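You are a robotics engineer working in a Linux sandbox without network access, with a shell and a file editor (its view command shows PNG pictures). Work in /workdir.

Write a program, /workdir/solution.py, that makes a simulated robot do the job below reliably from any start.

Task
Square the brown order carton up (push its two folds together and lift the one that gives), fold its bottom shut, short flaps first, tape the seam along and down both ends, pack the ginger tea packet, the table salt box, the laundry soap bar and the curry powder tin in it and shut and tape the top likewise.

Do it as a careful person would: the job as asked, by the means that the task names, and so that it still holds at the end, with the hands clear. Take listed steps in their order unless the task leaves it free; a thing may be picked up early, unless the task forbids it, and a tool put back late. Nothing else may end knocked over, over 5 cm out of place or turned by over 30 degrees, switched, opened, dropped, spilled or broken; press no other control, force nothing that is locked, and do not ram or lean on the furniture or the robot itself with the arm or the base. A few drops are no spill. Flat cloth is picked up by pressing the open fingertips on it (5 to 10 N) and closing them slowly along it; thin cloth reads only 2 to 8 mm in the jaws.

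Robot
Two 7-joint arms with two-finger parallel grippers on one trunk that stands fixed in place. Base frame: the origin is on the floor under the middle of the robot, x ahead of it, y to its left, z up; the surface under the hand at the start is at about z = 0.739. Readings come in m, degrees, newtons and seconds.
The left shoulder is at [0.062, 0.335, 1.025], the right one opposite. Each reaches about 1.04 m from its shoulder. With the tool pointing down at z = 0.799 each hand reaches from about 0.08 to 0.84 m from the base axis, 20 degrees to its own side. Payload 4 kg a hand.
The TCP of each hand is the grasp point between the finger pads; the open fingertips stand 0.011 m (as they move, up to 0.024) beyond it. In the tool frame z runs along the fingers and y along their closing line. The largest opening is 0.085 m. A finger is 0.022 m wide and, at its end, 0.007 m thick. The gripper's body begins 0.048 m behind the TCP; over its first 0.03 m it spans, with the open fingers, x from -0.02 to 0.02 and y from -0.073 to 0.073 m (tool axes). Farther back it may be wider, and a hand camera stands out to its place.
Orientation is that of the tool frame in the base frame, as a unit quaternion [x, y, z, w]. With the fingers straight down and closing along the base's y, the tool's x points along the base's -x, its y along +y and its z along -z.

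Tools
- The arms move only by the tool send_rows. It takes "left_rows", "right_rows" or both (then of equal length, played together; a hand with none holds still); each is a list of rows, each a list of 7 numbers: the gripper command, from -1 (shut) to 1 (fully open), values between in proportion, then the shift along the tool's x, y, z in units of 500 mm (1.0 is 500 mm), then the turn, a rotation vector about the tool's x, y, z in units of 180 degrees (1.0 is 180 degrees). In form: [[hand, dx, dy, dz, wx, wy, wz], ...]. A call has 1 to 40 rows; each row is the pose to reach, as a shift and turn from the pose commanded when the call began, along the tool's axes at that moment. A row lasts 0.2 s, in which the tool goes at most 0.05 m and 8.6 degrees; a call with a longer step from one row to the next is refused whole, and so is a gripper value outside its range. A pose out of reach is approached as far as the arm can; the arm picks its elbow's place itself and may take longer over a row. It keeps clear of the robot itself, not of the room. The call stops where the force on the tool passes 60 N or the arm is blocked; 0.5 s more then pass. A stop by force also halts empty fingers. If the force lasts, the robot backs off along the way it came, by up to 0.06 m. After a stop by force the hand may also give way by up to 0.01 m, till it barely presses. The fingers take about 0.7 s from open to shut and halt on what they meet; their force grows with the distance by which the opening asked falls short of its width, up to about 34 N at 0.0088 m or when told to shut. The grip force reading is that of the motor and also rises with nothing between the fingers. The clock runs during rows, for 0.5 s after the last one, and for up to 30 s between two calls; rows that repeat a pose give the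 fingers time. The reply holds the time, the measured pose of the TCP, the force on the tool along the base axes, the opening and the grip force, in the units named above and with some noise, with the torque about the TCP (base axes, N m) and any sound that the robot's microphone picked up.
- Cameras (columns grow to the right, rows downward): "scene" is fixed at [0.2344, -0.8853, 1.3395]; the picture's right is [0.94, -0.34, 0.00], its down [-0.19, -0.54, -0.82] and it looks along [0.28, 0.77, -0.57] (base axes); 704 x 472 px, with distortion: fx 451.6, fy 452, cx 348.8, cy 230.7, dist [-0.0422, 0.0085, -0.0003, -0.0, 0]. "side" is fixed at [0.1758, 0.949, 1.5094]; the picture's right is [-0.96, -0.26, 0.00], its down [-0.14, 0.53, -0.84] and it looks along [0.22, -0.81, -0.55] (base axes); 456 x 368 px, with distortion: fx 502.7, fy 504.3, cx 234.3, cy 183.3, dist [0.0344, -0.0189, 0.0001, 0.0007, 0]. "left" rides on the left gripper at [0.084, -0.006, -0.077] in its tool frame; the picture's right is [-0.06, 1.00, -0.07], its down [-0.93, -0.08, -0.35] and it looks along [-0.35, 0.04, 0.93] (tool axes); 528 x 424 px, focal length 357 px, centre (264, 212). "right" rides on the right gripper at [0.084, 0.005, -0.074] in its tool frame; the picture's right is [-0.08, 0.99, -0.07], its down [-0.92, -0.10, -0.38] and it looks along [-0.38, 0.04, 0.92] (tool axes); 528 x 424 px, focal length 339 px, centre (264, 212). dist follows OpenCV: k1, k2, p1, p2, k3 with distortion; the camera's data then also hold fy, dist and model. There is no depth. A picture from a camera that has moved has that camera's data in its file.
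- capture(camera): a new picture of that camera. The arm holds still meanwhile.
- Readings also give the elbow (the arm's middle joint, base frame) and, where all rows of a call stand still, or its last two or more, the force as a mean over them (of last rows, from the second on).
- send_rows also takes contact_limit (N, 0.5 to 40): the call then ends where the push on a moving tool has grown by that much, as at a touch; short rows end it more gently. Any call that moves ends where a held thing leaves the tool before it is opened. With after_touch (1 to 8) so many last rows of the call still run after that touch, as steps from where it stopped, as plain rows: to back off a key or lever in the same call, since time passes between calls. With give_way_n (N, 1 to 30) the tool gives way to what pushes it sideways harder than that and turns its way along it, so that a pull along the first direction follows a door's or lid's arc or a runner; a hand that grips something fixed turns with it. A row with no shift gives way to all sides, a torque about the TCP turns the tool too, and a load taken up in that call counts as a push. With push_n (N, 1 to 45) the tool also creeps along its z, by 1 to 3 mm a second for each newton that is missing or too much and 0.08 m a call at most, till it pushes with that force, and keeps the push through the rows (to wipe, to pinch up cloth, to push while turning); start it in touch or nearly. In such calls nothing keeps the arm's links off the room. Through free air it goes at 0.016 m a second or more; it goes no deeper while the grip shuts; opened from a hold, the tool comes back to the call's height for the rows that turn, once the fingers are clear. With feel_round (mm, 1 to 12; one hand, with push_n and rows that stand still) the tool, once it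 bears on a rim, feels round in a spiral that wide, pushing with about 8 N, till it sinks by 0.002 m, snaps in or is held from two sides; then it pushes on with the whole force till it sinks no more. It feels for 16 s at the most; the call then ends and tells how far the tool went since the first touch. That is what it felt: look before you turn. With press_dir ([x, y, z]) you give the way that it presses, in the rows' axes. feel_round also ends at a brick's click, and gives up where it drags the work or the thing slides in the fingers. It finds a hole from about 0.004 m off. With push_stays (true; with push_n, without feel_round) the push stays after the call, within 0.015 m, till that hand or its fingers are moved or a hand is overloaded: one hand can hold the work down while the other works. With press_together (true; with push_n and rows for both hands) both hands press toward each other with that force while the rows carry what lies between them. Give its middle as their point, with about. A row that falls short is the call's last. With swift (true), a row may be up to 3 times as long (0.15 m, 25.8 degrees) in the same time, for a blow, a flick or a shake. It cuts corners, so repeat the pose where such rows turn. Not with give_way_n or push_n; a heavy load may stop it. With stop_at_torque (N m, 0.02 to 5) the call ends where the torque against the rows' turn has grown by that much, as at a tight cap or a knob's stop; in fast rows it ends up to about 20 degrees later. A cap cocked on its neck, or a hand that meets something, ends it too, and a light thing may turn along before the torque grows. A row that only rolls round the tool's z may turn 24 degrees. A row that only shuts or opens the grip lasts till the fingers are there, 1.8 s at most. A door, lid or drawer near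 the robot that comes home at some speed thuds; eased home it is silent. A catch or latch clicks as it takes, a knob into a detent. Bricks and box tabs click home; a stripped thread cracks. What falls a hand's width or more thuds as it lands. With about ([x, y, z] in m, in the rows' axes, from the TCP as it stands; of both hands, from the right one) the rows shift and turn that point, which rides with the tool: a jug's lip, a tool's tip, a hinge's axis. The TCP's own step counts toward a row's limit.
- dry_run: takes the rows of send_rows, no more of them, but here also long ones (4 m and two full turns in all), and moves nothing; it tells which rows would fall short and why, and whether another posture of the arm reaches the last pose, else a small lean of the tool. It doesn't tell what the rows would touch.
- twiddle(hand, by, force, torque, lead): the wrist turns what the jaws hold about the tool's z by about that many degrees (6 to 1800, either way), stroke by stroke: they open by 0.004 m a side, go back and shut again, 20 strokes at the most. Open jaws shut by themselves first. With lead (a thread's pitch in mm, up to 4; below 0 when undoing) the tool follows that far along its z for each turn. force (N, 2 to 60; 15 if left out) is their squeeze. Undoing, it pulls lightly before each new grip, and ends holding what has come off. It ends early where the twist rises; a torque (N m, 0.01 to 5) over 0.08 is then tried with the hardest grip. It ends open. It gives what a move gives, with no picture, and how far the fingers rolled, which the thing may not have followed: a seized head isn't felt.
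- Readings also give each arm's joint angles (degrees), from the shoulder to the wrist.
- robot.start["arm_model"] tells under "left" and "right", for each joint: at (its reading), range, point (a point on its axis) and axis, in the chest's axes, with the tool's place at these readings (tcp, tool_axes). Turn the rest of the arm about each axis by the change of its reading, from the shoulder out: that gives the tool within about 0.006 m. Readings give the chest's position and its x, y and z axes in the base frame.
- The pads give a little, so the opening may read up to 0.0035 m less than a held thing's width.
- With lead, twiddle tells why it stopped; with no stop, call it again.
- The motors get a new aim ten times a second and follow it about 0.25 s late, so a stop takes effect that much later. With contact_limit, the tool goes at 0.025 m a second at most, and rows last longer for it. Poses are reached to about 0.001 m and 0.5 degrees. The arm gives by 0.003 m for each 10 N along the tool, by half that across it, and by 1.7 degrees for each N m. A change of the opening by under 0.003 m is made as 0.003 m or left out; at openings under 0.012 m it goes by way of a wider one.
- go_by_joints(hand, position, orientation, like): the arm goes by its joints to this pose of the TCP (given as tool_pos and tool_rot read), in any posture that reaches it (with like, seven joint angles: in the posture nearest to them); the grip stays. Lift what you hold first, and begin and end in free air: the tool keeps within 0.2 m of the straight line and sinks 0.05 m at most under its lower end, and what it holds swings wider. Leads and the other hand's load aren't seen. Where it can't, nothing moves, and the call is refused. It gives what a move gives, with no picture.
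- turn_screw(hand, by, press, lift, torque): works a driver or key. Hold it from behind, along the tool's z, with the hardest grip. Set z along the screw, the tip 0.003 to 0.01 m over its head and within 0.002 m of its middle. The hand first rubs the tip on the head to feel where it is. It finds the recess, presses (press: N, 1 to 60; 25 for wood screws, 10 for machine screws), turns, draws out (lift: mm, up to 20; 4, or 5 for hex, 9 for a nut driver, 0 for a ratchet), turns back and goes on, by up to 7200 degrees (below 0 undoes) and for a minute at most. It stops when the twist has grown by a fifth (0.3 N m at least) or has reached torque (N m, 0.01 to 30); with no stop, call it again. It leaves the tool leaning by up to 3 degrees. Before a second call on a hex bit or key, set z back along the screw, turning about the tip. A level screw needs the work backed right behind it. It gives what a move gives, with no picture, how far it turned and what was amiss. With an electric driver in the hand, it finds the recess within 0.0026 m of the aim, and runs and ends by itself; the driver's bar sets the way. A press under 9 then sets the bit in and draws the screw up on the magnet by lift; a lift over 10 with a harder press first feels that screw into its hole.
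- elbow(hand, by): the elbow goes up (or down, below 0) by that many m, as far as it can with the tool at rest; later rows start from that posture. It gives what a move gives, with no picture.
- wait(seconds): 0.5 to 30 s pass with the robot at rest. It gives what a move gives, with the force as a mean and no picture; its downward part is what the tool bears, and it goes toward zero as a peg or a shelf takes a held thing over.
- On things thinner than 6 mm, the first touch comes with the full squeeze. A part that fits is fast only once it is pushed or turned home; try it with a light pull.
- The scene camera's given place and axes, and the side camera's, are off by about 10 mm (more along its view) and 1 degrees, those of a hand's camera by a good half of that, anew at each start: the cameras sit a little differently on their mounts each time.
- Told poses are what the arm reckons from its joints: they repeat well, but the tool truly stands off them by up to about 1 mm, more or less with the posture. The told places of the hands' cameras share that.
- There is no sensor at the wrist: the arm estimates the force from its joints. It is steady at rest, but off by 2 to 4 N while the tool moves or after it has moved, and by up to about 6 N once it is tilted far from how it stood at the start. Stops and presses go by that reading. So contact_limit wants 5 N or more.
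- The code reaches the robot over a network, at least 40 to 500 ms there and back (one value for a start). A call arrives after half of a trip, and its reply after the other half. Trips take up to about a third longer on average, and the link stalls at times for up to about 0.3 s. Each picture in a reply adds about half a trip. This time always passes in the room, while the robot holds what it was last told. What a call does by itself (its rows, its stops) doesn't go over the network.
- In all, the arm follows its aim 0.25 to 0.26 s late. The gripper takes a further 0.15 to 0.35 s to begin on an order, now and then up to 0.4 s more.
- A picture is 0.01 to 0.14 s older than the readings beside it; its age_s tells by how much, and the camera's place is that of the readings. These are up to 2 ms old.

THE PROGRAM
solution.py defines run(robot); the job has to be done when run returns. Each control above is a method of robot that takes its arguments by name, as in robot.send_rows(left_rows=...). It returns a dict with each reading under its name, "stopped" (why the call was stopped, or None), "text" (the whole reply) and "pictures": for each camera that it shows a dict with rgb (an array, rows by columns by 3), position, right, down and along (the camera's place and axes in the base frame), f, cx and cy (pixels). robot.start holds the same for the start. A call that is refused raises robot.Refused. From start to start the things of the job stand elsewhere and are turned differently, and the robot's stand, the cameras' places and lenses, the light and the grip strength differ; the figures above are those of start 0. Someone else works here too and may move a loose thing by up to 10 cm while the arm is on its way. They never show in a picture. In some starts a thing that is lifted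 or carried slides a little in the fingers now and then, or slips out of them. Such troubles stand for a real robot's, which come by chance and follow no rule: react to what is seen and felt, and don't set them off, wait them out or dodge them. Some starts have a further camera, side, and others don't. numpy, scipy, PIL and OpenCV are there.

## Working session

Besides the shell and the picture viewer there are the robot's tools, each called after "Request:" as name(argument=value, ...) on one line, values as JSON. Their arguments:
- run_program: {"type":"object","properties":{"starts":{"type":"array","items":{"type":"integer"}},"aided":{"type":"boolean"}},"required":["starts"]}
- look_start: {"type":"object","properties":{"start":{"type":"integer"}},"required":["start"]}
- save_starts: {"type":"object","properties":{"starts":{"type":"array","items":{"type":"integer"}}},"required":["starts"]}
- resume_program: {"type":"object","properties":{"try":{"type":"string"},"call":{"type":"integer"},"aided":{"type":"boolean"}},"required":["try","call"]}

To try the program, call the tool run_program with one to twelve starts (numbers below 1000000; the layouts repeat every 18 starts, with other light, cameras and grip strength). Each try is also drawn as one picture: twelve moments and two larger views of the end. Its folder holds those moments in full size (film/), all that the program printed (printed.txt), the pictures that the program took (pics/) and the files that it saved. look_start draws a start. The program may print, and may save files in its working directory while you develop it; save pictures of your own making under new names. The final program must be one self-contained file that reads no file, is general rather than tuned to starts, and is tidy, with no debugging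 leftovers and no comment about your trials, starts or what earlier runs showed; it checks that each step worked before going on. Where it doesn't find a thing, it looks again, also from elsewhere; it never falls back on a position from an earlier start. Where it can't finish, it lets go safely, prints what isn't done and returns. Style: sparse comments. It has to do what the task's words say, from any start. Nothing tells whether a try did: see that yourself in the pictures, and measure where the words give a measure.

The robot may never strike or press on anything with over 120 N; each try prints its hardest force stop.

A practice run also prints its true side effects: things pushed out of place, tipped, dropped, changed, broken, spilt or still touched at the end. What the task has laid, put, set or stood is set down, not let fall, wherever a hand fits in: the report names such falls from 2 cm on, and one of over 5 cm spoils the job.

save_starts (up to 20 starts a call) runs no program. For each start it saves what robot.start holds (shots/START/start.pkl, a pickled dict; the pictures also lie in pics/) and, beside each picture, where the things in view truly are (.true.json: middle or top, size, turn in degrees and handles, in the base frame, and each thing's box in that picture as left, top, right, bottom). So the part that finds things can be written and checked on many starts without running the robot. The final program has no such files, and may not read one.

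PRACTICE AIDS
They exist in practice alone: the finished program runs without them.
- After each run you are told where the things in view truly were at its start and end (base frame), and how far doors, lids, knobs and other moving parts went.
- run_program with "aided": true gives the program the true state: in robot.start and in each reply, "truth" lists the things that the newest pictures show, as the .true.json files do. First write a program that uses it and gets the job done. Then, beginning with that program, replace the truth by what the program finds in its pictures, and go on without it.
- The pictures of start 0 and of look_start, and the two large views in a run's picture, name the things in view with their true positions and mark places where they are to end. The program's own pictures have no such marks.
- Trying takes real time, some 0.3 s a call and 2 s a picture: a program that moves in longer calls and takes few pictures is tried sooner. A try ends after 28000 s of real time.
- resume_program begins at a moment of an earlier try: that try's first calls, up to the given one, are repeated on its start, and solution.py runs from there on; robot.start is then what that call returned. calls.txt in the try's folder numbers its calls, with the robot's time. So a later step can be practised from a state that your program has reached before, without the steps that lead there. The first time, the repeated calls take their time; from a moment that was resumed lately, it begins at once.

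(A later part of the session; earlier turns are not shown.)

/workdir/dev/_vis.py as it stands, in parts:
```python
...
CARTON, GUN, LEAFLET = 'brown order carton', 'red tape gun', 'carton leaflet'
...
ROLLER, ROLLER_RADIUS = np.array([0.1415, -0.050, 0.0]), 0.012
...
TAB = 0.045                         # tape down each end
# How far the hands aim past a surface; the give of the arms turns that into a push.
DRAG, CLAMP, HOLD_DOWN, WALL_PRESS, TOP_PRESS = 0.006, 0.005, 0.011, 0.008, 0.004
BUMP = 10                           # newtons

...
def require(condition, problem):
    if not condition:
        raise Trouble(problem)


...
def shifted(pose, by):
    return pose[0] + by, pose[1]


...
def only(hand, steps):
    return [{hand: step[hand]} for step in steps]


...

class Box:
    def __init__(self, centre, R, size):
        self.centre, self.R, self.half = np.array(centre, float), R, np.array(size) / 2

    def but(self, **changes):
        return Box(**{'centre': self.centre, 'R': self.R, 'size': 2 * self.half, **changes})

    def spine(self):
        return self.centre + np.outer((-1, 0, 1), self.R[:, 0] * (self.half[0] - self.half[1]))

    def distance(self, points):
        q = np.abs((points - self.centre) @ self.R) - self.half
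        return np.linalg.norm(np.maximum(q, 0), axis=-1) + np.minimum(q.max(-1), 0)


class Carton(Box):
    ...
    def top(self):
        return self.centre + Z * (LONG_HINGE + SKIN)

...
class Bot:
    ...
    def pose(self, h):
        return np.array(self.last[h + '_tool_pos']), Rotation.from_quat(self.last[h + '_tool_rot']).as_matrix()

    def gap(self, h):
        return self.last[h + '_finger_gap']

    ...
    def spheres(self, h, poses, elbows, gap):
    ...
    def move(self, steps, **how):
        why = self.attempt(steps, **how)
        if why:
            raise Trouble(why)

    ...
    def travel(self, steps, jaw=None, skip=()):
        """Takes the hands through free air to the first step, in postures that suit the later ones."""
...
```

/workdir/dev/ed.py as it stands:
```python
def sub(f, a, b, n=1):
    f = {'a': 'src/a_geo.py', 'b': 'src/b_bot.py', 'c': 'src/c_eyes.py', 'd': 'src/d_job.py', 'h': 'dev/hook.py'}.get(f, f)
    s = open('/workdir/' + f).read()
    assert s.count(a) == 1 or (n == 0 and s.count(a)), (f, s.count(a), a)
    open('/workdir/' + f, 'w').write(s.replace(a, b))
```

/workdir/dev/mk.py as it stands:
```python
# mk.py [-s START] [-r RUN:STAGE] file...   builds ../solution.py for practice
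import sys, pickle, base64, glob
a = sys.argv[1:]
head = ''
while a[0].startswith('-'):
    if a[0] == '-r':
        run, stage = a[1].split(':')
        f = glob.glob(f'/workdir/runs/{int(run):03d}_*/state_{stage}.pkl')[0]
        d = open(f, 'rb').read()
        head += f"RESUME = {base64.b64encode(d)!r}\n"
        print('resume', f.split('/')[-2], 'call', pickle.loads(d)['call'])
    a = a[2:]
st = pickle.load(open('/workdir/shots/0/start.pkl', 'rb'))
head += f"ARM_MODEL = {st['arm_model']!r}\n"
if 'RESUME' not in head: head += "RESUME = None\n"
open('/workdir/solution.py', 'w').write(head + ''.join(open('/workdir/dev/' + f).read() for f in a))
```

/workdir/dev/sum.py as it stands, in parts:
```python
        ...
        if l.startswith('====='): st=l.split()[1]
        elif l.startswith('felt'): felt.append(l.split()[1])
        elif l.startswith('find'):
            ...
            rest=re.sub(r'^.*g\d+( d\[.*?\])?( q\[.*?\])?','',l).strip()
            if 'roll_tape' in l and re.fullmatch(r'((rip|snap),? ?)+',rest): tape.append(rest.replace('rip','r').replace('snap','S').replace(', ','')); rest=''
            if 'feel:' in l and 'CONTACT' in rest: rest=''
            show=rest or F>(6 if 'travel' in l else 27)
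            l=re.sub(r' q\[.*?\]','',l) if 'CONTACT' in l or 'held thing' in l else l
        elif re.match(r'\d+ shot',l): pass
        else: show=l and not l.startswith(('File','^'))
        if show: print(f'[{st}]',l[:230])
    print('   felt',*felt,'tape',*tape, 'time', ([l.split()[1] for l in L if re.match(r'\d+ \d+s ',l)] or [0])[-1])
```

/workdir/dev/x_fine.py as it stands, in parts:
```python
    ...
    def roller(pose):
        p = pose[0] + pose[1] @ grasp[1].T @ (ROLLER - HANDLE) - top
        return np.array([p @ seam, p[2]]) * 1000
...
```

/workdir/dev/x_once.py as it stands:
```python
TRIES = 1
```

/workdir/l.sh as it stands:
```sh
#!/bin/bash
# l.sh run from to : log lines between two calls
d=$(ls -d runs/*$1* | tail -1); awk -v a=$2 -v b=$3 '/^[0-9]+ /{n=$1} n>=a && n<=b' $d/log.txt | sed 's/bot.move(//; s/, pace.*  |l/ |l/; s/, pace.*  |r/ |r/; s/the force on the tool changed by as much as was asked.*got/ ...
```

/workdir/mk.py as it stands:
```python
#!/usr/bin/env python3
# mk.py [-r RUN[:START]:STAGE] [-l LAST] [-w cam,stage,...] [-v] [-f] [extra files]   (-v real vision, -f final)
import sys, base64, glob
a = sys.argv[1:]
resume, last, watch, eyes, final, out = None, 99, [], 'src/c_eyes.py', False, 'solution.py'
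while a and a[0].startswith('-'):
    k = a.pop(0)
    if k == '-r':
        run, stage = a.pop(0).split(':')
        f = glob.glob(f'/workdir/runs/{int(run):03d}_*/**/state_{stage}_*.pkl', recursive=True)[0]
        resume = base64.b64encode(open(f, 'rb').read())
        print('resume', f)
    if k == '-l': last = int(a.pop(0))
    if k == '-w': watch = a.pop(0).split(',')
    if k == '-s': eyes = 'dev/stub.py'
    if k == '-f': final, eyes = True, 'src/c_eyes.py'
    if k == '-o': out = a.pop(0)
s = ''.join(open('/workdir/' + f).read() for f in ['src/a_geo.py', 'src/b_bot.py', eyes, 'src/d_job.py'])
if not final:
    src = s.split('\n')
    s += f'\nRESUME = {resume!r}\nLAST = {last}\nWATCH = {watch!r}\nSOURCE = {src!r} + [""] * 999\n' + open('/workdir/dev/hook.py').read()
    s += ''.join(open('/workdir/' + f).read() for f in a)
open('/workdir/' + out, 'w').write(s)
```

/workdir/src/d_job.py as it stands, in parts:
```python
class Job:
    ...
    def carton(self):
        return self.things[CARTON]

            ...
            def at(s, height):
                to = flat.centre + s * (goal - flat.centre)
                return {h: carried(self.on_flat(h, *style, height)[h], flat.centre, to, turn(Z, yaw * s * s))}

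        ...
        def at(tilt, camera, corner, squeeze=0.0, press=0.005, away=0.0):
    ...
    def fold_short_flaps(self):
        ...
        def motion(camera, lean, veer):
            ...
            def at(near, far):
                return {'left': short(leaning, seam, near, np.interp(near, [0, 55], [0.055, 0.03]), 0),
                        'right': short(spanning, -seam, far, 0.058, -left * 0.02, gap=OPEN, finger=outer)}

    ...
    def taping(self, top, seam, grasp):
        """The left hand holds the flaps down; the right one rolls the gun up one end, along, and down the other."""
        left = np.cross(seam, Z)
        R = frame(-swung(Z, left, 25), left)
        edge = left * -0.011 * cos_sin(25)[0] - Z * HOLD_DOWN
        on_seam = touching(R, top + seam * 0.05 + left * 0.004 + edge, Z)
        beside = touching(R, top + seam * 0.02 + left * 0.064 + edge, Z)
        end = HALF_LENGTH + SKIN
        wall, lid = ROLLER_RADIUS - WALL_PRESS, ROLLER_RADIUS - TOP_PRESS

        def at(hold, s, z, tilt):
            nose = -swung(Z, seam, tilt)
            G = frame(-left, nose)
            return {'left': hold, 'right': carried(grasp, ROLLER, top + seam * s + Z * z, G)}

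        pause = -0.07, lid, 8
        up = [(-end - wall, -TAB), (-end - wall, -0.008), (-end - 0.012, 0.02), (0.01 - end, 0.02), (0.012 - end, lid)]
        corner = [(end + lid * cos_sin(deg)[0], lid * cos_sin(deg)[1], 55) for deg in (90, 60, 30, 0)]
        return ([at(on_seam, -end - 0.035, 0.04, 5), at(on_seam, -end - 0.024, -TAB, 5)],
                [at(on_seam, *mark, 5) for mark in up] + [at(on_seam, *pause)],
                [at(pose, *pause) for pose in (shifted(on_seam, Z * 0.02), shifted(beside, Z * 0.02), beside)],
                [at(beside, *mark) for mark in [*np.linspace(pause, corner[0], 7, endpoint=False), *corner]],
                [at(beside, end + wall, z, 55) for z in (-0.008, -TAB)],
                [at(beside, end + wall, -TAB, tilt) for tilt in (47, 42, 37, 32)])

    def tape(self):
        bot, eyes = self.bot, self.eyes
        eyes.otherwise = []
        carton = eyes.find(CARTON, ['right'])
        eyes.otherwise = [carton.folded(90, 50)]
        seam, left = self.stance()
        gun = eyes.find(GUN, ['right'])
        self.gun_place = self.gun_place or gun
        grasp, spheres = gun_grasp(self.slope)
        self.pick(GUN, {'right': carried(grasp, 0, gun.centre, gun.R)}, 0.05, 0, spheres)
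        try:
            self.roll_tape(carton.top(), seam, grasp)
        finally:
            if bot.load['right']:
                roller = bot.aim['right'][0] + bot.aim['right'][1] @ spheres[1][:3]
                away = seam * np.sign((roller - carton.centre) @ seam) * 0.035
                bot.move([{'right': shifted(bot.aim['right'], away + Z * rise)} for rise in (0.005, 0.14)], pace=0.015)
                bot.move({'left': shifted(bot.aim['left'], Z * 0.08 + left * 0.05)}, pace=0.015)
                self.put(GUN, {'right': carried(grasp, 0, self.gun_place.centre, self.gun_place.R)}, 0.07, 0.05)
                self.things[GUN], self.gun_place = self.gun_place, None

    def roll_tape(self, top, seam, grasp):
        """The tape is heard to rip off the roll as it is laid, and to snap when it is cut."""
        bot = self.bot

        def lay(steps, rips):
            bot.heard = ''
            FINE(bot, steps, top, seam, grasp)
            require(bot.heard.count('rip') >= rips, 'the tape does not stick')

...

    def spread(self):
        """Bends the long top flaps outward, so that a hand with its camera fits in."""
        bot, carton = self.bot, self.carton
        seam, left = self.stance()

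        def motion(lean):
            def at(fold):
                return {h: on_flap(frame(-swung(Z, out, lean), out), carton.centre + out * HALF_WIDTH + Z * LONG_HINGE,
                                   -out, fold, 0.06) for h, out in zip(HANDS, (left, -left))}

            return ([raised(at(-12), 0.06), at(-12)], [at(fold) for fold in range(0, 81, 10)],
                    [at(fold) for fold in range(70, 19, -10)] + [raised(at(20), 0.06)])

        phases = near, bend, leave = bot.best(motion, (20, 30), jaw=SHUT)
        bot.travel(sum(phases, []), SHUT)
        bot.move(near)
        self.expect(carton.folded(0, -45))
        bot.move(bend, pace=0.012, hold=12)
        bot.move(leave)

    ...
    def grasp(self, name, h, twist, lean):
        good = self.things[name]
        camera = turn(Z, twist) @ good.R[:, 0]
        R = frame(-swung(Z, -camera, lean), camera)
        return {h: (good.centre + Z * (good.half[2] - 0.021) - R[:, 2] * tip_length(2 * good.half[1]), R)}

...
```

Request:
resume_program(try="048_start198", call=258, aided=true)

```text
start 198: the program ran to its end; ended at 533 s after 16 calls; force stops 0; side effects: order carton front bottom is still touched; order tape gun is still touched; picture: runs/050_start198/film.png
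truly, at the start (base frame, m): brown order carton middle [0.46, -0.254, 0.74], turned -91.0 degrees; ginger tea packet middle [0.32, 0.086, 0.757], turned -19.0 degrees; brown order carton inside top [0.416, -0.253, 0.817], turned -91.0 degrees; table salt box middle [0.578, 0.218, 0.759], turned 7.0 degrees; laundry soap bar middle [0.47, -0.008, 0.756], turned -162.0 degrees; curry powder tin middle [0.416, 0.238, 0.76], turned 12.0 degrees; brown order carton back top flap middle [0.545, -0.407, 0.75], turned to 0.0 degrees (shut 90.0, open 0.0); brown order carton back wall middle [0.456, -0.404, 0.75], turned to 178.0 degrees (shut 90.0, open 0.0); brown order carton front top flap middle [0.549, -0.257, 0.74], turned to 0.0 degrees (shut 90.0, open 0.0); brown order carton back bottom flap middle [0.367, -0.402, 0.75], turned to 0.0 degrees (shut 90.0, open 0.0); brown order carton left top flap middle [0.546, -0.226, 0.747], turned to 0.0 degrees (shut 90.0, open 0.0); brown order carton left wall middle [0.461, -0.224, 0.747], turned to 2.0 degrees (shut 90.0, open 0.0); brown order carton front bottom flap middle [0.371, -0.252, 0.74], turned to 0.0 degrees (shut 90.0, open 0.0); red tape gun middle [0.467, -0.606, 0.768], turned 53.0 degrees; brown order carton left bottom flap middle [0.376, -0.222, 0.747], turned to 0.0 degrees (shut 90.0, open 0.0); carton leaflet middle [0.779, -0.226, 0.871], turned -85.0 degrees
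truly, at the end (base frame, m): brown order carton middle [0.479, -0.071, 0.865], turned -166.0 degrees; ginger tea packet middle [0.32, 0.34, 0.757], turned -90.0 degrees; brown order carton inside top [0.498, -0.146, 0.91], turned -166.0 degrees; table salt box middle [0.578, 0.218, 0.759], turned 7.0 degrees; laundry soap bar middle [0.72, 0.172, 0.756], turned -135.0 degrees; curry powder tin middle [0.416, 0.238, 0.76], turned 12.0 degrees; brown order carton front bottom flap middle [0.488, -0.108, 0.916], turned to 90.2 degrees (shut 90.0, open 0.0); red tape gun middle [0.296, -0.192, 0.992], turned 13.0 degrees; brown order carton right bottom flap middle [0.428, -0.165, 0.912], turned to 89.9 degrees (shut 90.0, open 0.0); brown order carton back bottom flap middle [0.501, -0.185, 0.916], turned to 90.2 degrees (shut 90.0, open 0.0); brown order carton right wall middle [0.391, -0.172, 0.865], turned to 87.6 degrees (shut 90.0, open 0.0); brown order carton back wall middle [0.51, -0.222, 0.865], turned to 92.4 degrees (shut 90.0, open 0.0); brown order carton front top flap middle [0.479, -0.07, 0.776], turned to -2.3 degrees (shut 90.0, open 0.0); brown order carton right top flap middle [0.391, -0.172, 0.78], turned to -0.0 degrees (shut 90.0, open 0.0); brown order carton back top flap middle [0.51, -0.221, 0.776], turned to 1.9 degrees (shut 90.0, open 0.0); carton leaflet middle [0.779, -0.226, 0.871], turned -85.0 degrees
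truly, parts that move: brown order carton back top flap turns from 90 (shut) to 0 (open) degrees: 0 at the start, 0 to 3.4 on the way, 1.9 at the end; brown order carton back wall turns from 90 (shut) to 0 (open) degrees: 178 at the start, 92.4 to 178 on the way, 92.4 at the end; brown order carton front top flap turns from 90 (shut) to 0 (open) degrees: 0 at the start, -2.8 to 0 on the way, -2.3 at the end; brown order carton back bottom flap turns from 90 (shut) to 0 (open) degrees: 0 at the start, 0 to 90.2 on the way, 90.2 at the end; brown order carton left top flap turns from 90 (shut) to 0 (open) degrees: 0 at the start, 0 to 0 on the way, 0 at the end; brown order carton left wall turns from 90 (shut) to 0 (open) degrees: 2 at the start, 2 to 2 on the way, 2 at the end; brown order carton front bottom flap turns from 90 (shut) to 0 (open) degrees: 0 at the start, 0 to 90.3 on the way, 90.2 at the end; brown order carton left bottom flap turns from 90 (shut) to 0 (open) degrees: 0 at the start, 0 to 0 on the way, 0 at the end
-4,0,0: -0.4  | -4,0,-3: -1.0  | -4,20,-3: -1.1  | -3,20,-3: -0.4  | -2,20,-3: -0.2  | -1,20,-3: -0.6  | 0,20,-3: -0.3 rip | -4,20,-3: -0.3  | -4,0,3: -0.7  | -3,0,3: -0.7  | -2,0,3: -0.6  | -1,0,3: -0.4 rip | 0,0,3: 0.3  | 1,0,3: 1.3  | 2,0,3: 1.3  | 3,0,3: 2.5
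```

View /workdir/v/a.png

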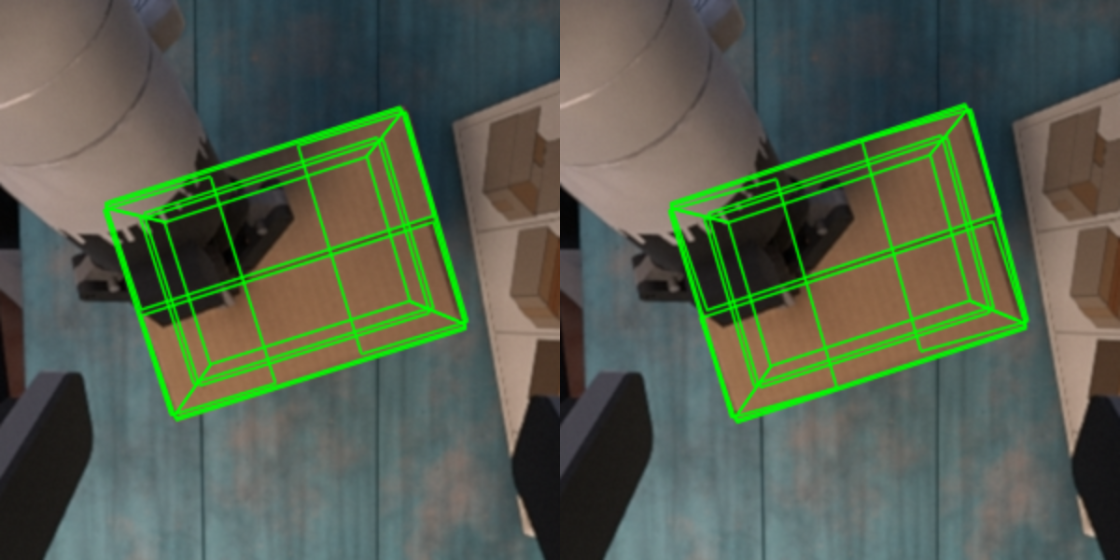

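```bash
cd /workdir && python3 - <<'EOF'
exec(open('dev/ed.py').read())
s=open('src/d_job.py').read()
a=s.index('    def roll_tape(self'); b=s.index('    def spread(self')
s=s[:a]+'''    def roll_tape(self, phases, seam, grasp):
        """The tape is heard to rip off the roll for each stretch that sticks, and to snap when it is cut."""
        bot = self.bot
        near, up, over, start, swap, along, corner, down, cut = phases
        offset = seam * -0.008

        def go(steps):
            bot.move([{'right': shifted(step['right'], offset)} for step in steps], pace=0.005, deg=3, hold=2)

        def lay(lead, marks, way):
            for mark in marks:
                bot.heard = ''
                for _ in range(10):
                    go(lead + [mark])
                    lead, stuck = [], 'rip' in bot.heard
                    give = (roller(bot.aim['right'], grasp) - roller(bot.pose('right'), grasp)) @ way
                    print('   @', round(offset @ way * 1000), round(give * 1000), 'R' * bot.heard.count('rip'))
                    offset[:] += way * np.clip(ROLLER_GIVE - give, -0.002 if stuck else 0.0015, 0.003)
                    if stuck:
                        break
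                require(stuck and 'snap' not in bot.heard, 'the tape does not stick')

        require(abs(bot.gap('right') - 0.022) < 0.005, f'the {GUN} sits askew in the fingers')
        bot.travel(only('right', sum(phases, [])), skip=(GUN,))
        bot.move(only('right', near), pace=0.02, hold=2)
        lay([], up, seam)
        lay(over, start, -Z)
        bot.move(only('left', swap), pace=0.015, hold=2)
        lay([], along, -Z)
        lay(corner, down, -seam)
        for step in cut:
            if 'snap' not in bot.heard:
                go([step])
        require('snap' in bot.heard, 'the tape was not cut')

'''+s[b:]
a=s.index('        pause = -0.07, lid, 8'); b=s.index('    def tape(self')
s=s[:a]+'''        depths = (-0.008, -0.027, -TAB)
        marks = [(s, lid, np.interp(s, [-0.085, 0.096], [5, 55])) for s in np.linspace(-0.096, 0.096, 10)]
        return ([at(on_seam, -end - 0.035, 0.04, 5), at(on_seam, -end - 0.024, -TAB, 5)],
                [at(on_seam, -end - wall, z, 5) for z in depths[::-1]],
                [at(on_seam, s, 0.022, 5) for s in (-end - ROLLER_RADIUS, marks[0][0])],
                [at(on_seam, *mark) for mark in marks[:2]],
                [at(pose, *marks[1]) for pose in (shifted(on_seam, Z * 0.025), shifted(beside, Z * 0.025), beside)],
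                [at(beside, *mark) for mark in marks[2:]],
                [at(beside, end + lid * c, lid * s, 55) for c, s in map(cos_sin, (90, 60, 30, 0))],
                [at(beside, end + wall, z, 55) for z in depths],
                [at(beside, end + wall, -TAB, tilt) for tilt in range(47, 26, -5)])

'''+s[b:]
open('src/d_job.py','w').write(s)
sub('d','self.roll_tape(carton.top(), seam, grasp)','self.roll_tape(self.taping(carton.top(), seam, grasp), seam, grasp)')
sub('d','''                roller = bot.aim['right'][0] + bot.aim['right'][1] @ spheres[1][:3]
                away = seam * np.sign((roller - carton.centre) @ seam) * 0.035
''','''                away = seam * np.sign((roller(bot.aim['right'], grasp) - carton.centre) @ seam) * 0.035
''')
sub('a','''class Box:''','''def roller(pose, grasp):
    return pose[0] + pose[1] @ grasp[1].T @ (ROLLER - grasp[0])


class Box:''')
sub('a','''DRAG, CLAMP, HOLD_DOWN, WALL_PRESS, TOP_PRESS = 0.006, 0.005, 0.011, 0.008, 0.004
''','''DRAG, CLAMP, HOLD_DOWN, WALL_PRESS, TOP_PRESS = 0.006, 0.005, 0.014, 0.009, 0.004
ROLLER_GIVE = 0.0065
''')
sub('d','''[0.055, 0.03]), 0),''','''[0.055, 0.03]), -left * 0.03),''')
EOF
./mk.py -r 45:6 dev/x_once.py; sed -i 's/TRIES = 1/TRIES = 2/' dev/x_once.py;  ./mk.py -r 45:6 dev/x_once.py
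python3 - <<'EOF'
exec(open('/workdir/dev/ed.py').read())
sub('dev/sum.py',"""        elif l.startswith('felt')""","""        elif l.startswith('@'): tape.append('/'.join(l.split()[1:3])+''.join(l.split()[3:]))
        elif l.startswith('felt')""")
sub('dev/sum.py',"""tape.append(rest.replace('rip','r').replace('snap','S').replace(', ',''))""","""tape+=['S|']*('snap' in rest)""")
sub('dev/sum.py',"else 27)","else 36)")
EOF
```

```text
resume /workdir/runs/045_start198/state_6_140.pkl
resume /workdir/runs/045_start198/state_6_140.pkl
```

Request:
resume_program(try="045_start198", call=140, aided=true)

```text
start 198: the program ran to its end; ended at 1175 s after 307 calls; force stops 0; side effects: none; picture: runs/051_start198/film.png
truly, at the start (base frame, m): brown order carton middle [0.46, -0.254, 0.74], turned -91.0 degrees; ginger tea packet middle [0.32, 0.086, 0.757], turned -19.0 degrees; brown order carton inside top [0.416, -0.253, 0.817], turned -91.0 degrees; table salt box middle [0.578, 0.218, 0.759], turned 7.0 degrees; laundry soap bar middle [0.47, -0.008, 0.756], turned -162.0 degrees; curry powder tin middle [0.416, 0.238, 0.76], turned 12.0 degrees; brown order carton back top flap middle [0.545, -0.407, 0.75], turned to 0.0 degrees (shut 90.0, open 0.0); brown order carton back wall middle [0.456, -0.404, 0.75], turned to 178.0 degrees (shut 90.0, open 0.0); brown order carton front top flap middle [0.549, -0.257, 0.74], turned to 0.0 degrees (shut 90.0, open 0.0); brown order carton back bottom flap middle [0.367, -0.402, 0.75], turned to 0.0 degrees (shut 90.0, open 0.0); brown order carton left top flap middle [0.546, -0.226, 0.747], turned to 0.0 degrees (shut 90.0, open 0.0); brown order carton left wall middle [0.461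, -0.224, 0.747], turned to 2.0 degrees (shut 90.0, open 0.0); brown order carton front bottom flap middle [0.371, -0.252, 0.74], turned to 0.0 degrees (shut 90.0, open 0.0); red tape gun middle [0.467, -0.606, 0.768], turned 53.0 degrees; brown order carton left bottom flap middle [0.376, -0.222, 0.747], turned to 0.0 degrees (shut 90.0, open 0.0); carton leaflet middle [0.779, -0.226, 0.871], turned -85.0 degrees
truly, at the end (base frame, m): brown order carton middle [0.47, -0.072, 0.791], turned 14.0 degrees; ginger tea packet middle [0.453, -0.155, 0.804], turned -76.0 degrees; table salt box middle [0.454, -0.156, 0.766], turned -76.0 degrees; laundry soap bar middle [0.526, -0.137, 0.763], turned 104.0 degrees; curry powder tin middle [0.526, -0.134, 0.801], turned 76.0 degrees; brown order carton front top flap middle [0.479, -0.109, 0.842], turned to 90.3 degrees (shut 90.0, open 0.0); brown order carton back top flap middle [0.501, -0.183, 0.842], turned to 90.3 degrees (shut 90.0, open 0.0); brown order carton left top flap middle [0.423, -0.162, 0.838], turned to 90.0 degrees (shut 90.0, open 0.0); brown order carton right top flap middle [0.557, -0.131, 0.838], turned to 90.0 degrees (shut 90.0, open 0.0); brown order carton back wall middle [0.51, -0.22, 0.791], turned to 91.4 degrees (shut 90.0, open 0.0); brown order carton left wall middle [0.386, -0.172, 0.791], turned to 88.6 degrees (shut 90.0, open 0.0); brown order carton right wall middle [0.594, -0.121, 0.791], turned to 88.6 degrees (shut 90.0, open 0.0); brown order carton front bottom flap middle [0.479, -0.109, 0.74], turned to 90.0 degrees (shut 90.0, open 0.0); brown order carton right bottom flap middle [0.557, -0.131, 0.744], turned to 89.7 degrees (shut 90.0, open 0.0); red tape gun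 middle [0.466, -0.598, 0.768], turned 53.0 degrees; carton leaflet middle [0.779, -0.226, 0.871], turned -85.0 degrees
truly, parts that move: brown order carton back top flap turns from 90 (shut) to 0 (open) degrees: 0 at the start, -78.3 to 90.4 on the way, 90.3 at the end; brown order carton back wall turns from 90 (shut) to 0 (open) degrees: 178 at the start, 90.5 to 178 on the way, 91.4 at the end; brown order carton front top flap turns from 90 (shut) to 0 (open) degrees: 0 at the start, -80.1 to 90.6 on the way, 90.3 at the end; brown order carton back bottom flap turns from 90 (shut) to 0 (open) degrees: 0 at the start, 0 to 90.3 on the way, 90 at the end; brown order carton left top flap turns from 90 (shut) to 0 (open) degrees: 0 at the start, -2 to 99.8 on the way, 90 at the end; brown order carton left wall turns from 90 (shut) to 0 (open) degrees: 2 at the start, 2 to 89.5 on the way, 88.6 at the end; brown order carton front bottom flap turns from 90 (shut) to 0 (open) degrees: 0 at the start, 0 to 90.5 on the way, 90 at the end; brown order carton left bottom flap turns from 90 (shut) to 0 (open) degrees: 0 at the start, -0.2 to 95.4 on the way, 89.7 at the end
reached 11 shut and tape the top setbacks 2
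```

```bash
cd /workdir && python3 dev/sum.py; grep -E "fold_(short|long)_flaps:" runs/051*/log.txt | grep -vE "travel|near" | sed 's/bot.move(//; s/, pace.*  |l/ |l/; s/  */ /g; s/fold_//; s/_flaps:.* |l/ |l/;s/_flaps:[^|]* |r/ |r/; s/\[ /[/g' | cut -c1-130
```

```text
## 051_start198 layout 0
[7] !! way view 100235 lS100003q6=97@2/29
[11] 373 986s tape:[{'right': shifted(bot.ai |r F[5 -1 0] gap22 g30 rip, snap
[11] Setback: the tape does not stick
[11] 431 1140s tape:[{'right': shifted(bot.ai |r F[2 -1 0] gap22 g31 snap
[11] Setback: the tape does not stick
[11] FAILED Traceback (most recent call last):
[11] job.achieve(action, done)
[11] ~~~~~~~~~~~^^^^^^^^^^^^^^
[11] require(done(), f'{TRIES} tries did not do it')
[11] ~~~~~~~^^^^^^^^^^^^^^^^^^^^^^^^^^^^^^^^^^^^^^^^
[11] raise Trouble(problem)
[11] <run_path>.Trouble: 2 tries did not do it
   felt tape -8/4 -5/6R -4/5R -3/6R 0/8R -1/6R -1/6R 0/6RR 0/6R 1/6R 1/7R 1/6R 1/6RR 2/6R 3/6R 3/6R 3/6R S| -8/3 -5/5 -3/6R -2/5R -1/6R 0/9 1/10 3/11 5/13 6/14 8/16 9/17 10/18 12/19 13/21 -8/2 -5/4 -3/6R -2/6R -1/6R 0/8R -1/6R -1/6R -1/6R 0/6R 0/6RR 1/6R 1/7R 1/6R 2/6RR 1/5R 3/7R S| 3/6RR time 1174s
144 356s short |l F[-4 0 9] gap0 g25 d[-2 -3 6] |r F[4 0 2] gap85 g0 d[2 0 1] 
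145 357s short |l F[-5 0 8] gap0 g25 d[-3 -3 6] 
146 359s short |r F[1 0 5] gap85 g0 d[0 0 2] 
147 360s short |r F[0 -1 5] gap85 g1 d[0 1 2] 
148 362s short |l F[-1 2 1] gap0 g25 
149 363s short |r F[0 -1 7] gap85 g2 d[0 1 2] 
152 380s long |l F[-4 3 22] gap0 g21 d[0 -3 14] 
153 382s long |r F[-1 -2 0] gap85 g0 
156 393s long |r F[-5 0 27] gap0 g21 d[-1 4 14] 
157 397s long |l F[-4 3 18] gap0 g21 d[-1 -2 14] 
158 399s long |r F[0 -2 2] gap0 g25 
329 885s short |l F[-4 2 11] gap0 g25 d[-1 -2 8] |r F[6 -1 1] gap85 g1 d[2 1 2] 
330 887s short |l F[-3 1 10] gap0 g25 d[0 -3 7] 
331 889s short |r F[2 -1 5] gap85 g0 d[1 1 2] 
332 890s short |r F[2 -1 5] gap85 g2 d[1 1 2] 
333 892s short |l F[1 2 0] gap0 g25 
334 893s short |r F[3 0 7] gap86 g1 d[1 2 3] 
338 911s long |l F[-5 6 25] gap0 g21 d[1 -3 15] 
339 913s long |r F[-1 -2 0] gap85 g0 
342 924s long |r F[-1 -2 33] gap0 g21 d[-1 4 15] 
343 928s long |l F[-5 8 23] gap0 g21 d[1 0 15] 
344 930s long |r F[0 -1 0] gap0 g22 
392 1040s long |l F[-6 8 24] gap0 g21 d[1 1 15] 
393 1042s long |r F[4 -3 2] gap85 g0 
396 1057s long |r F[-2 -5 33] gap0 g21 d[0 1 15] 
397 1061s long |l F[-4 8 22] gap0 g21 d[1 2 15] 
398 1063s long |r F[2 -1 3] gap0 g25 
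```

```bash
cd /workdir; ./l.sh 051_ 345 376 | grep -vE "travel| @ " | cut -c1-200; ./l.sh 051_ 399 406 | grep find; ./l.sh 051_ 159 166 | grep find
```

```text
 find 346 s71 f82  err [-2.1 0.2 -2.2] dy-0.6 corner 88.3 folds [90. 90. 90. 90.] | ltf:90 ftf:90 btf:89 rtf:90 lbf:90 fbf:90 bbf:90 rbf:90 [0.468, -0.071, 0.791] y14.0 t90 moved [-1. 1.] 0
 find 349 s78 f100 red tape g at [0.466 -0.602 0.767] y53 moved [-0. 3.] 0
 confirm 351 red tape g f85/1
352 949s pick:take |r F[0 -1 -2] gap50 g0 
353 951s pick:bot.grip(**{h: squeeze}) |r F[0 -1 0] gap22 g30 
354 953s pick:raised(take, 0.07) |r F[-1 -1 -4] gap22 g30 
357 962s roll_tape:only('right', near) |r F[4 0 -1] gap22 g31 
358 963s roll_tape:lay([], up, seam) |r F[6 1 0] gap22 g30 
359 964s roll_tape:lay([], up, seam) |r F[8 1 -1] gap22 g30 
360 965s roll_tape:lay([], up, seam) |r F[9 2 -1] gap22 g30 rip
361 967s roll_tape:lay([], up, seam) |r F[8 2 -2] gap22 g31 rip
362 969s roll_tape:lay([], up, seam) |r F[8 2 -2] gap22 g31 rip
363 973s roll_tape:lay(over, start, -Z) |r F[5 2 12] gap22 g31 d[-1 2 9] 
364 974s roll_tape:lay(over, start, -Z) |r F[5 3 15] gap22 g31 d[-2 2 10] 
365 975s roll_tape:lay(over, start, -Z) |r F[5 3 17] gap22 g31 d[-1 3 12] 
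366 976s roll_tape:lay(over, start, -Z) |r F[5 3 19] gap22 g31 d[-1 4 13] 
367 977s roll_tape:lay(over, start, -Z) |r F[5 4 21] gap22 g31 d[-1 3 14] 
368 978s roll_tape:lay(over, start, -Z) |r F[4 4 22] gap22 g31 d[-1 4 16] 
369 980s roll_tape:lay(over, start, -Z) |r F[5 4 25] gap22 g31 d[-1 4 17] 
370 981s roll_tape:lay(over, start, -Z) |r F[5 4 26] gap22 g32 d[-2 5 18] 
371 982s roll_tape:lay(over, start, -Z) |r F[5 5 30] gap22 g31 d[-1 5 20] 
372 983s roll_tape:lay(over, start, -Z) |r F[5 5 31] gap22 g31 d[-1 5 21] 
373 986s tape:[{'right': shifted(bot.ai |r F[5 -1 0] gap22 g30 rip, snap
374 988s tape:{'left': shifted(bot.aim[|l F[-1 0 -1] gap0 g24 
 find 400 s71 f78  err [-2.6 0. -2.2] dy-0.8 corner 86.8 folds [90. 90. 90. 90.] | ltf:90 ftf:90 btf:90 rtf:90 lbf:90 fbf:90 bbf:90 rbf:90 [0.468, -0.072, 0.791] y14.0 t90 moved [-0. 1.] 0
 find 402 s79 f99 red tape g at [0.466 -0.6 0.767] y53 moved [-1. 3.] 0
 find 160 s71 f79  err [-3.4 0.2 -1.2] dy-0.8 corner 89.8 folds [90. 90. 0. 0.] | rbf:90 fbf:90 bbf:88 rw:88 lbf:90 ftf:-3 btf:5 [0.474, -0.072, 0.865] y-165.0 t90 moved [-2. -6.] 1
 find 163 s76 f99 red tape g at [0.466 -0.605 0.767] y53 moved [-0. -0.] 0
```

```bash
cd /workdir && python3 - <<'EOF'
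exec(open('dev/ed.py').read())
sub('d','''            for mark in marks:
                bot.heard = ''
                for _ in range(10):
                    go(lead + [mark])
                    lead, stuck = [], 'rip' in bot.heard
''','''            for before, mark in zip(marks[:1] + marks, marks):
                bot.heard = ''
                for _ in range(8):
                    go(lead + [mark])
                    stuck = 'rip' in bot.heard
''')
sub('d','''                    if stuck:
                        break
''','''                    lead = [before] if give > ROLLER_GIVE and not stuck else []
                    if stuck:
                        break
''')
sub('d','''np.linspace(-0.096, 0.096, 10)]''','''np.linspace(-0.075, 0.096, 9)]''')
sub('d','''                [at(on_seam, s, 0.022, 5) for s in (-end - ROLLER_RADIUS, marks[0][0])],
                [at(on_seam, *mark) for mark in marks[:2]],
                [at(pose, *marks[1]) for''','''                [at(on_seam, s, z, 5) for s, z in ((-end - ROLLER_RADIUS, 0.022), (-0.1, 0.022), (-0.1, lid))],
                [at(on_seam, *marks[0])],
                [at(pose, *marks[0]) for''')
sub('d','marks[2:]]','marks[1:]]')
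sub('d','''[at(beside, end + wall, z, 55) for z in depths],
                [at(beside, end + wall, -TAB, tilt)''','''[at(beside, end + wall, z + sag, 55) for z in depths],
                [at(beside, end + wall, sag - TAB, tilt)''')
sub('d','''        depths = (-0.008, -0.027, -TAB)
''','''        depths, sag = (-0.009, -0.028, -TAB), 0.005
''')
sub('dev/sum.py',"""tape.append('/'.join(l.split()[1:3])+''.join(l.split()[3:]))""","""w=l.split(); tape.append('.' if len(w)>3 and abs(int(w[1]))<5 and 4<int(w[2])<9 else ' '+'/'.join(w[1:3])+''.join(w[3:])+' ')""")
sub('dev/sum.py',"""'tape',*tape,""","""'tape',''.join(tape).replace('  ',' '),""")
sub('dev/sum.py',"""('File','^')""","""('File','^','~','job.','raise','require','return')""")
EOF
./mk.py
```

```text
(no output)
```

Request:
run_program(starts=[199,200,201], aided=true)

```text
start 199: the program ran to its end; ended at 1127 s after 391 calls; force stops 0; side effects: none; picture: runs/052_start199/film.png
truly, at the start (base frame, m): brown order carton middle [0.392, -0.12, 0.741], turned -107.0 degrees; ginger tea packet middle [0.412, 0.117, 0.757], turned 32.0 degrees; brown order carton inside top [0.35, -0.107, 0.818], turned -107.0 degrees; table salt box middle [0.573, 0.209, 0.759], turned 16.0 degrees; laundry soap bar middle [0.558, 0.103, 0.756], turned -152.0 degrees; curry powder tin middle [0.43, 0.287, 0.76], turned 84.0 degrees; brown order carton front top flap middle [0.477, -0.145, 0.741], turned to 0.0 degrees (shut 90.0, open 0.0); brown order carton left top flap middle [0.482, -0.115, 0.747], turned to 0.0 degrees (shut 90.0, open 0.0); brown order carton back top flap middle [0.434, -0.289, 0.75], turned to 0.0 degrees (shut 90.0, open 0.0); carton leaflet middle [0.731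, -0.244, 0.872], turned -85.0 degrees; brown order carton left wall middle [0.401, -0.091, 0.747], turned to 2.0 degrees (shut 90.0, open 0.0); brown order carton right top flap middle [0.421, -0.316, 0.743], turned to -0.0 degrees (shut 90.0, open 0.0); brown order carton back wall middle [0.349, -0.263, 0.75], turned to 178.0 degrees (shut 90.0, open 0.0); brown order carton right wall middle [0.34, -0.292, 0.743], turned to 2.0 degrees (shut 90.0, open 0.0); brown order carton left bottom flap middle [0.32, -0.066, 0.747], turned to 0.0 degrees (shut 90.0, open 0.0); brown order carton front bottom flap middle [0.307, -0.094, 0.741], turned to 0.0 degrees (shut 90.0, open 0.0)
truly, at the end (base frame, m): brown order carton middle [0.406, -0.07, 0.866], turned -155.0 degrees; ginger tea packet middle [0.33, 0.191, 0.757], turned 0.0 degrees; brown order carton inside top [0.439, -0.14, 0.91], turned -155.0 degrees; table salt box middle [0.573, 0.209, 0.759], turned 16.0 degrees; laundry soap bar middle [0.56, 0.34, 0.756], turned -135.0 degrees; curry powder tin middle [0.43, 0.287, 0.76], turned 84.0 degrees; brown order carton front bottom flap middle [0.423, -0.105, 0.916], turned to 90.3 degrees (shut 90.0, open 0.0); brown order carton left bottom flap middle [0.501, -0.11, 0.912], turned to 90.0 degrees (shut 90.0, open 0.0); brown order carton right bottom flap middle [0.377, -0.169, 0.912], turned to 90.0 degrees (shut 90.0, open 0.0); brown order carton back bottom flap middle [0.456, -0.175, 0.916], turned to 90.2 degrees (shut 90.0, open 0.0); brown order carton right wall middle [0.343, -0.186, 0.866], turned to 89.8 degrees (shut 90.0, open 0.0); brown order carton back wall middle [0.472, -0.209, 0.866], turned to 90.2 degrees (shut 90.0, open 0.0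); brown order carton left wall middle [0.536, -0.094, 0.866], turned to 89.8 degrees (shut 90.0, open 0.0); brown order carton right top flap middle [0.343, -0.186, 0.781], turned to -0.0 degrees (shut 90.0, open 0.0); brown order carton back top flap middle [0.472, -0.21, 0.777], turned to -0.7 degrees (shut 90.0, open 0.0); brown order carton front top flap middle [0.407, -0.071, 0.777], turned to 1.3 degrees (shut 90.0, open 0.0)
truly, parts that move: brown order carton front top flap turns from 90 (shut) to 0 (open) degrees: 0 at the start, -3.7 to 2 on the way, 1.3 at the end; brown order carton left top flap turns from 90 (shut) to 0 (open) degrees: 0 at the start, 0 to 0 on the way, -0 at the end; brown order carton back top flap turns from 90 (shut) to 0 (open) degrees: 0 at the start, -0.7 to 6.2 on the way, -0.7 at the end; brown order carton left wall turns from 90 (shut) to 0 (open) degrees: 2 at the start, 2 to 134.5 on the way, 89.8 at the end; brown order carton right top flap turns from 90 (shut) to 0 (open) degrees: -0 at the start, -0 to -0 on the way, -0 at the end; brown order carton back wall turns from 90 (shut) to 0 (open) degrees: 178 at the start, 45.5 to 178 on the way, 90.2 at the end; brown order carton right wall turns from 90 (shut) to 0 (open) degrees: 2 at the start, 2 to 134.5 on the way, 89.8 at the end; brown order carton left bottom flap turns from 90 (shut) to 0 (open) degrees: 0 at the start, -0.2 to 95.1 on the way, 90 at the end
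reached 6 shut and tape the bottom setbacks 5

start 200: the program ran to its end; ended at 414 s after 163 calls; force stops 0; side effects: none; picture: runs/052_start200/film.png
truly, at the start (base frame, m): brown order carton middle [0.592, -0.087, 0.751], turned -118.0 degrees; ginger tea packet middle [0.43, 0.049, 0.767], turned -110.0 degrees; brown order carton inside top [0.553, -0.066, 0.827], turned -118.0 degrees; table salt box middle [0.373, 0.182, 0.769], turned 155.0 degrees; laundry soap bar middle [0.647, 0.214, 0.766], turned -98.0 degrees; curry powder tin middle [0.601, 0.062, 0.77], turned 140.0 degrees; brown order carton back wall middle [0.523, -0.219, 0.76], turned to 178.0 degrees (shut 90.0, open 0.0); brown order carton back bottom flap middle [0.444, -0.178, 0.76], turned to 0.0 degrees (shut 90.0, open 0.0); brown order carton right wall middle [0.509, -0.246, 0.753], turned to 2.0 degrees (shut 90.0, open 0.0); brown order carton right bottom flap middle [0.433, -0.207, 0.753], turned to -0.0 degrees (shut 90.0, open 0.0); brown order carton back top flap middle [0.601, -0.261, 0.76], turned to 0.0 degrees (shut 90.0, open 0.0); brown order carton front bottom flap middle [0.513, -0.045, 0.751], turned to 0.0 degrees (shut 90.0, open 0.0); brown order carton left wall middle [0.606, -0.06, 0.757], turned to 2.0 degrees (shut 90.0, open 0.0); brown order carton left bottom flap middle [0.531, -0.021, 0.757], turned to 0.0 degrees (shut 90.0, open 0.0); brown order carton right top flap middle [0.584, -0.285, 0.753], turned to -0.0 degrees (shut 90.0, open 0.0); brown order carton front top flap middle [0.671, -0.128, 0.751], turned to 0.0 degrees (shut 90.0, open 0.0)
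truly, at the end (base frame, m): brown order carton middle [0.436, 0.005, 0.751], turned -90.0 degrees; ginger tea packet middle [0.459, 0.281, 0.767], turned -135.0 degrees; brown order carton inside top [0.392, 0.004, 0.827], turned -90.0 degrees; table salt box middle [0.331, 0.332, 0.769], turned 90.0 degrees; laundry soap bar middle [0.647, 0.214, 0.766], turned -98.0 degrees; curry powder tin middle [0.589, 0.36, 0.77], turned 125.0 degrees; brown order carton left wall middle [0.436, 0.035, 0.757], turned to 2.0 degrees (shut 90.0, open 0.0); brown order carton left top flap middle [0.521, 0.035, 0.757], turned to 0.0 degrees (shut 90.0, open 0.0); brown order carton right bottom flap middle [0.352, -0.176, 0.753], turned to -0.0 degrees (shut 90.0, open 0.0); brown order carton right wall middle [0.437, -0.176, 0.753], turned to 2.0 degrees (shut 90.0, open 0.0); brown order carton left bottom flap middle [0.351, 0.034, 0.757], turned to 0.0 degrees (shut 90.0, open 0.0); brown order carton back wall middle [0.437, -0.145, 0.76], turned to 178.0 degrees (shut 90.0, open 0.0); brown order carton back bottom flap middle [0.348, -0.146, 0.76], turned to 0.0 degrees (shut 90.0, open 0.0); brown order carton front top flap middle [0.525, 0.005, 0.751], turned to 0.0 degrees (shut 90.0, open 0.0); brown order carton front bottom flap middle [0.347, 0.004, 0.751], turned to 0.0 degrees (shut 90.0, open 0.0); brown order carton right top flap middle [0.522, -0.175, 0.753], turned to -0.0 degrees (shut 90.0, open 0.0)
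truly, parts that move: brown order carton back wall turns from 90 (shut) to 0 (open) degrees: 178 at the start, 178 to 178 on the way, 178 at the end; brown order carton back bottom flap turns from 90 (shut) to 0 (open) degrees: 0 at the start, 0 to 0 on the way, 0 at the end; brown order carton right wall turns from 90 (shut) to 0 (open) degrees: 2 at the start, 2 to 2 on the way, 2 at the end; brown order carton right bottom flap turns from 90 (shut) to 0 (open) degrees: -0 at the start, -0 to -0 on the way, -0 at the end; brown order carton back top flap turns from 90 (shut) to 0 (open) degrees: 0 at the start, 0 to 0 on the way, 0 at the end; brown order carton front bottom flap turns from 90 (shut) to 0 (open) degrees: 0 at the start, 0 to 0 on the way, 0 at the end; brown order carton left wall turns from 90 (shut) to 0 (open) degrees: 2 at the start, 2 to 2 on the way, 2 at the end; brown order carton left bottom flap turns from 90 (shut) to 0 (open) degrees: 0 at the start, 0 to 0 on the way, 0 at the end
reached 3 square the carton up setbacks 5

start 201: the program ran to its end; ended at 1269 s after 477 calls; force stops 0; side effects: none; picture: runs/052_start201/film.png
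truly, at the start (base frame, m): brown order carton middle [0.518, -0.25, 0.736], turned -60.0 degrees; ginger tea packet middle [0.63, -0.049, 0.752], turned -38.0 degrees; brown order carton inside top [0.48, -0.272, 0.813], turned -60.0 degrees; table salt box middle [0.438, -0.014, 0.754], turned 134.0 degrees; laundry soap bar middle [0.71, 0.183, 0.751], turned -52.0 degrees; curry powder tin middle [0.564, 0.078, 0.755], turned -47.0 degrees; brown order carton left bottom flap middle [0.43, -0.267, 0.742], turned to 0.0 degrees (shut 90.0, open 0.0); brown order carton front bottom flap middle [0.442, -0.295, 0.736], turned to 0.0 degrees (shut 90.0, open 0.0); brown order carton left wall middle [0.503, -0.224, 0.742], turned to 2.0 degrees (shut 90.0, open 0.0); brown order carton back bottom flap middle [0.517, -0.424, 0.745], turned to 0.0 degrees (shut 90.0, open 0.0); brown order carton left top flap middle [0.577, -0.181, 0.742], turned to 0.0 degrees (shut 90.0, open 0.0); brown order carton back wall middle [0.594, -0.379, 0.745], turned to 178.0 degrees (shut 90.0, open 0.0); brown order carton front top flap middle [0.595, -0.205, 0.736], turned to 0.0 degrees (shut 90.0, open 0.0); brown order carton right bottom flap middle [0.536, -0.448, 0.739], turned to -0.0 degrees (shut 90.0, open 0.0); brown order carton back top flap middle [0.671, -0.335, 0.745], turned to 0.0 degrees (shut 90.0, open 0.0)
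truly, at the end (base frame, m): brown order carton middle [0.487, -0.065, 0.787], turned 13.0 degrees; ginger tea packet middle [0.471, -0.146, 0.759], turned -77.0 degrees; brown order carton inside top [0.504, -0.14, 0.742], turned 13.0 degrees; table salt box middle [0.474, -0.148, 0.797], turned 103.0 degrees; laundry soap bar middle [0.544, -0.132, 0.758], turned -76.0 degrees; curry powder tin middle [0.547, -0.13, 0.796], turned -44.0 degrees; brown order carton back top flap middle [0.519, -0.176, 0.837], turned to 90.3 degrees (shut 90.0, open 0.0); brown order carton front top flap middle [0.495, -0.102, 0.837], turned to 90.3 degrees (shut 90.0, open 0.0); brown order carton right top flap middle [0.574, -0.125, 0.833], turned to 90.0 degrees (shut 90.0, open 0.0); brown order carton left top flap middle [0.44, -0.153, 0.833], turned to 90.0 degrees (shut 90.0, open 0.0); brown order carton back wall middle [0.527, -0.213, 0.787], turned to 92.5 degrees (shut 90.0, open 0.0); brown order carton right wall middle [0.611, -0.115, 0.787], turned to 87.5 degrees (shut 90.0, open 0.0); brown order carton left wall middle [0.403, -0.163, 0.787], turned to 87.5 degrees (shut 90.0, open 0.0); brown order carton back bottom flap middle [0.519, -0.176, 0.736], turned to 90.0 degrees (shut 90.0, open 0.0); brown order carton front bottom flap middle [0.495, -0.102, 0.736], turned to 90.0 degrees (shut 90.0, open 0.0); brown order carton right bottom flap middle [0.574, -0.125, 0.74], turned to 89.7 degrees (shut 90.0, open 0.0)
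truly, parts that move: brown order carton left bottom flap turns from 90 (shut) to 0 (open) degrees: 0 at the start, -0.2 to 95.1 on the way, 89.7 at the end; brown order carton front bottom flap turns from 90 (shut) to 0 (open) degrees: 0 at the start, 0 to 90.5 on the way, 90 at the end; brown order carton left wall turns from 90 (shut) to 0 (open) degrees: 2 at the start, 2 to 135 on the way, 87.5 at the end; brown order carton back bottom flap turns from 90 (shut) to 0 (open) degrees: 0 at the start, -0.1 to 90.3 on the way, 90 at the end; brown order carton left top flap turns from 90 (shut) to 0 (open) degrees: 0 at the start, -0.6 to 96 on the way, 90 at the end; brown order carton back wall turns from 90 (shut) to 0 (open) degrees: 178 at the start, 45 to 178 on the way, 92.5 at the end; brown order carton front top flap turns from 90 (shut) to 0 (open) degrees: 0 at the start, -79.8 to 90.5 on the way, 90.3 at the end; brown order carton right bottom flap turns from 90 (shut) to 0 (open) degrees: -0 at the start, -0.2 to 95.1 on the way, 89.7 at the end
reached 12 end setbacks 4
```

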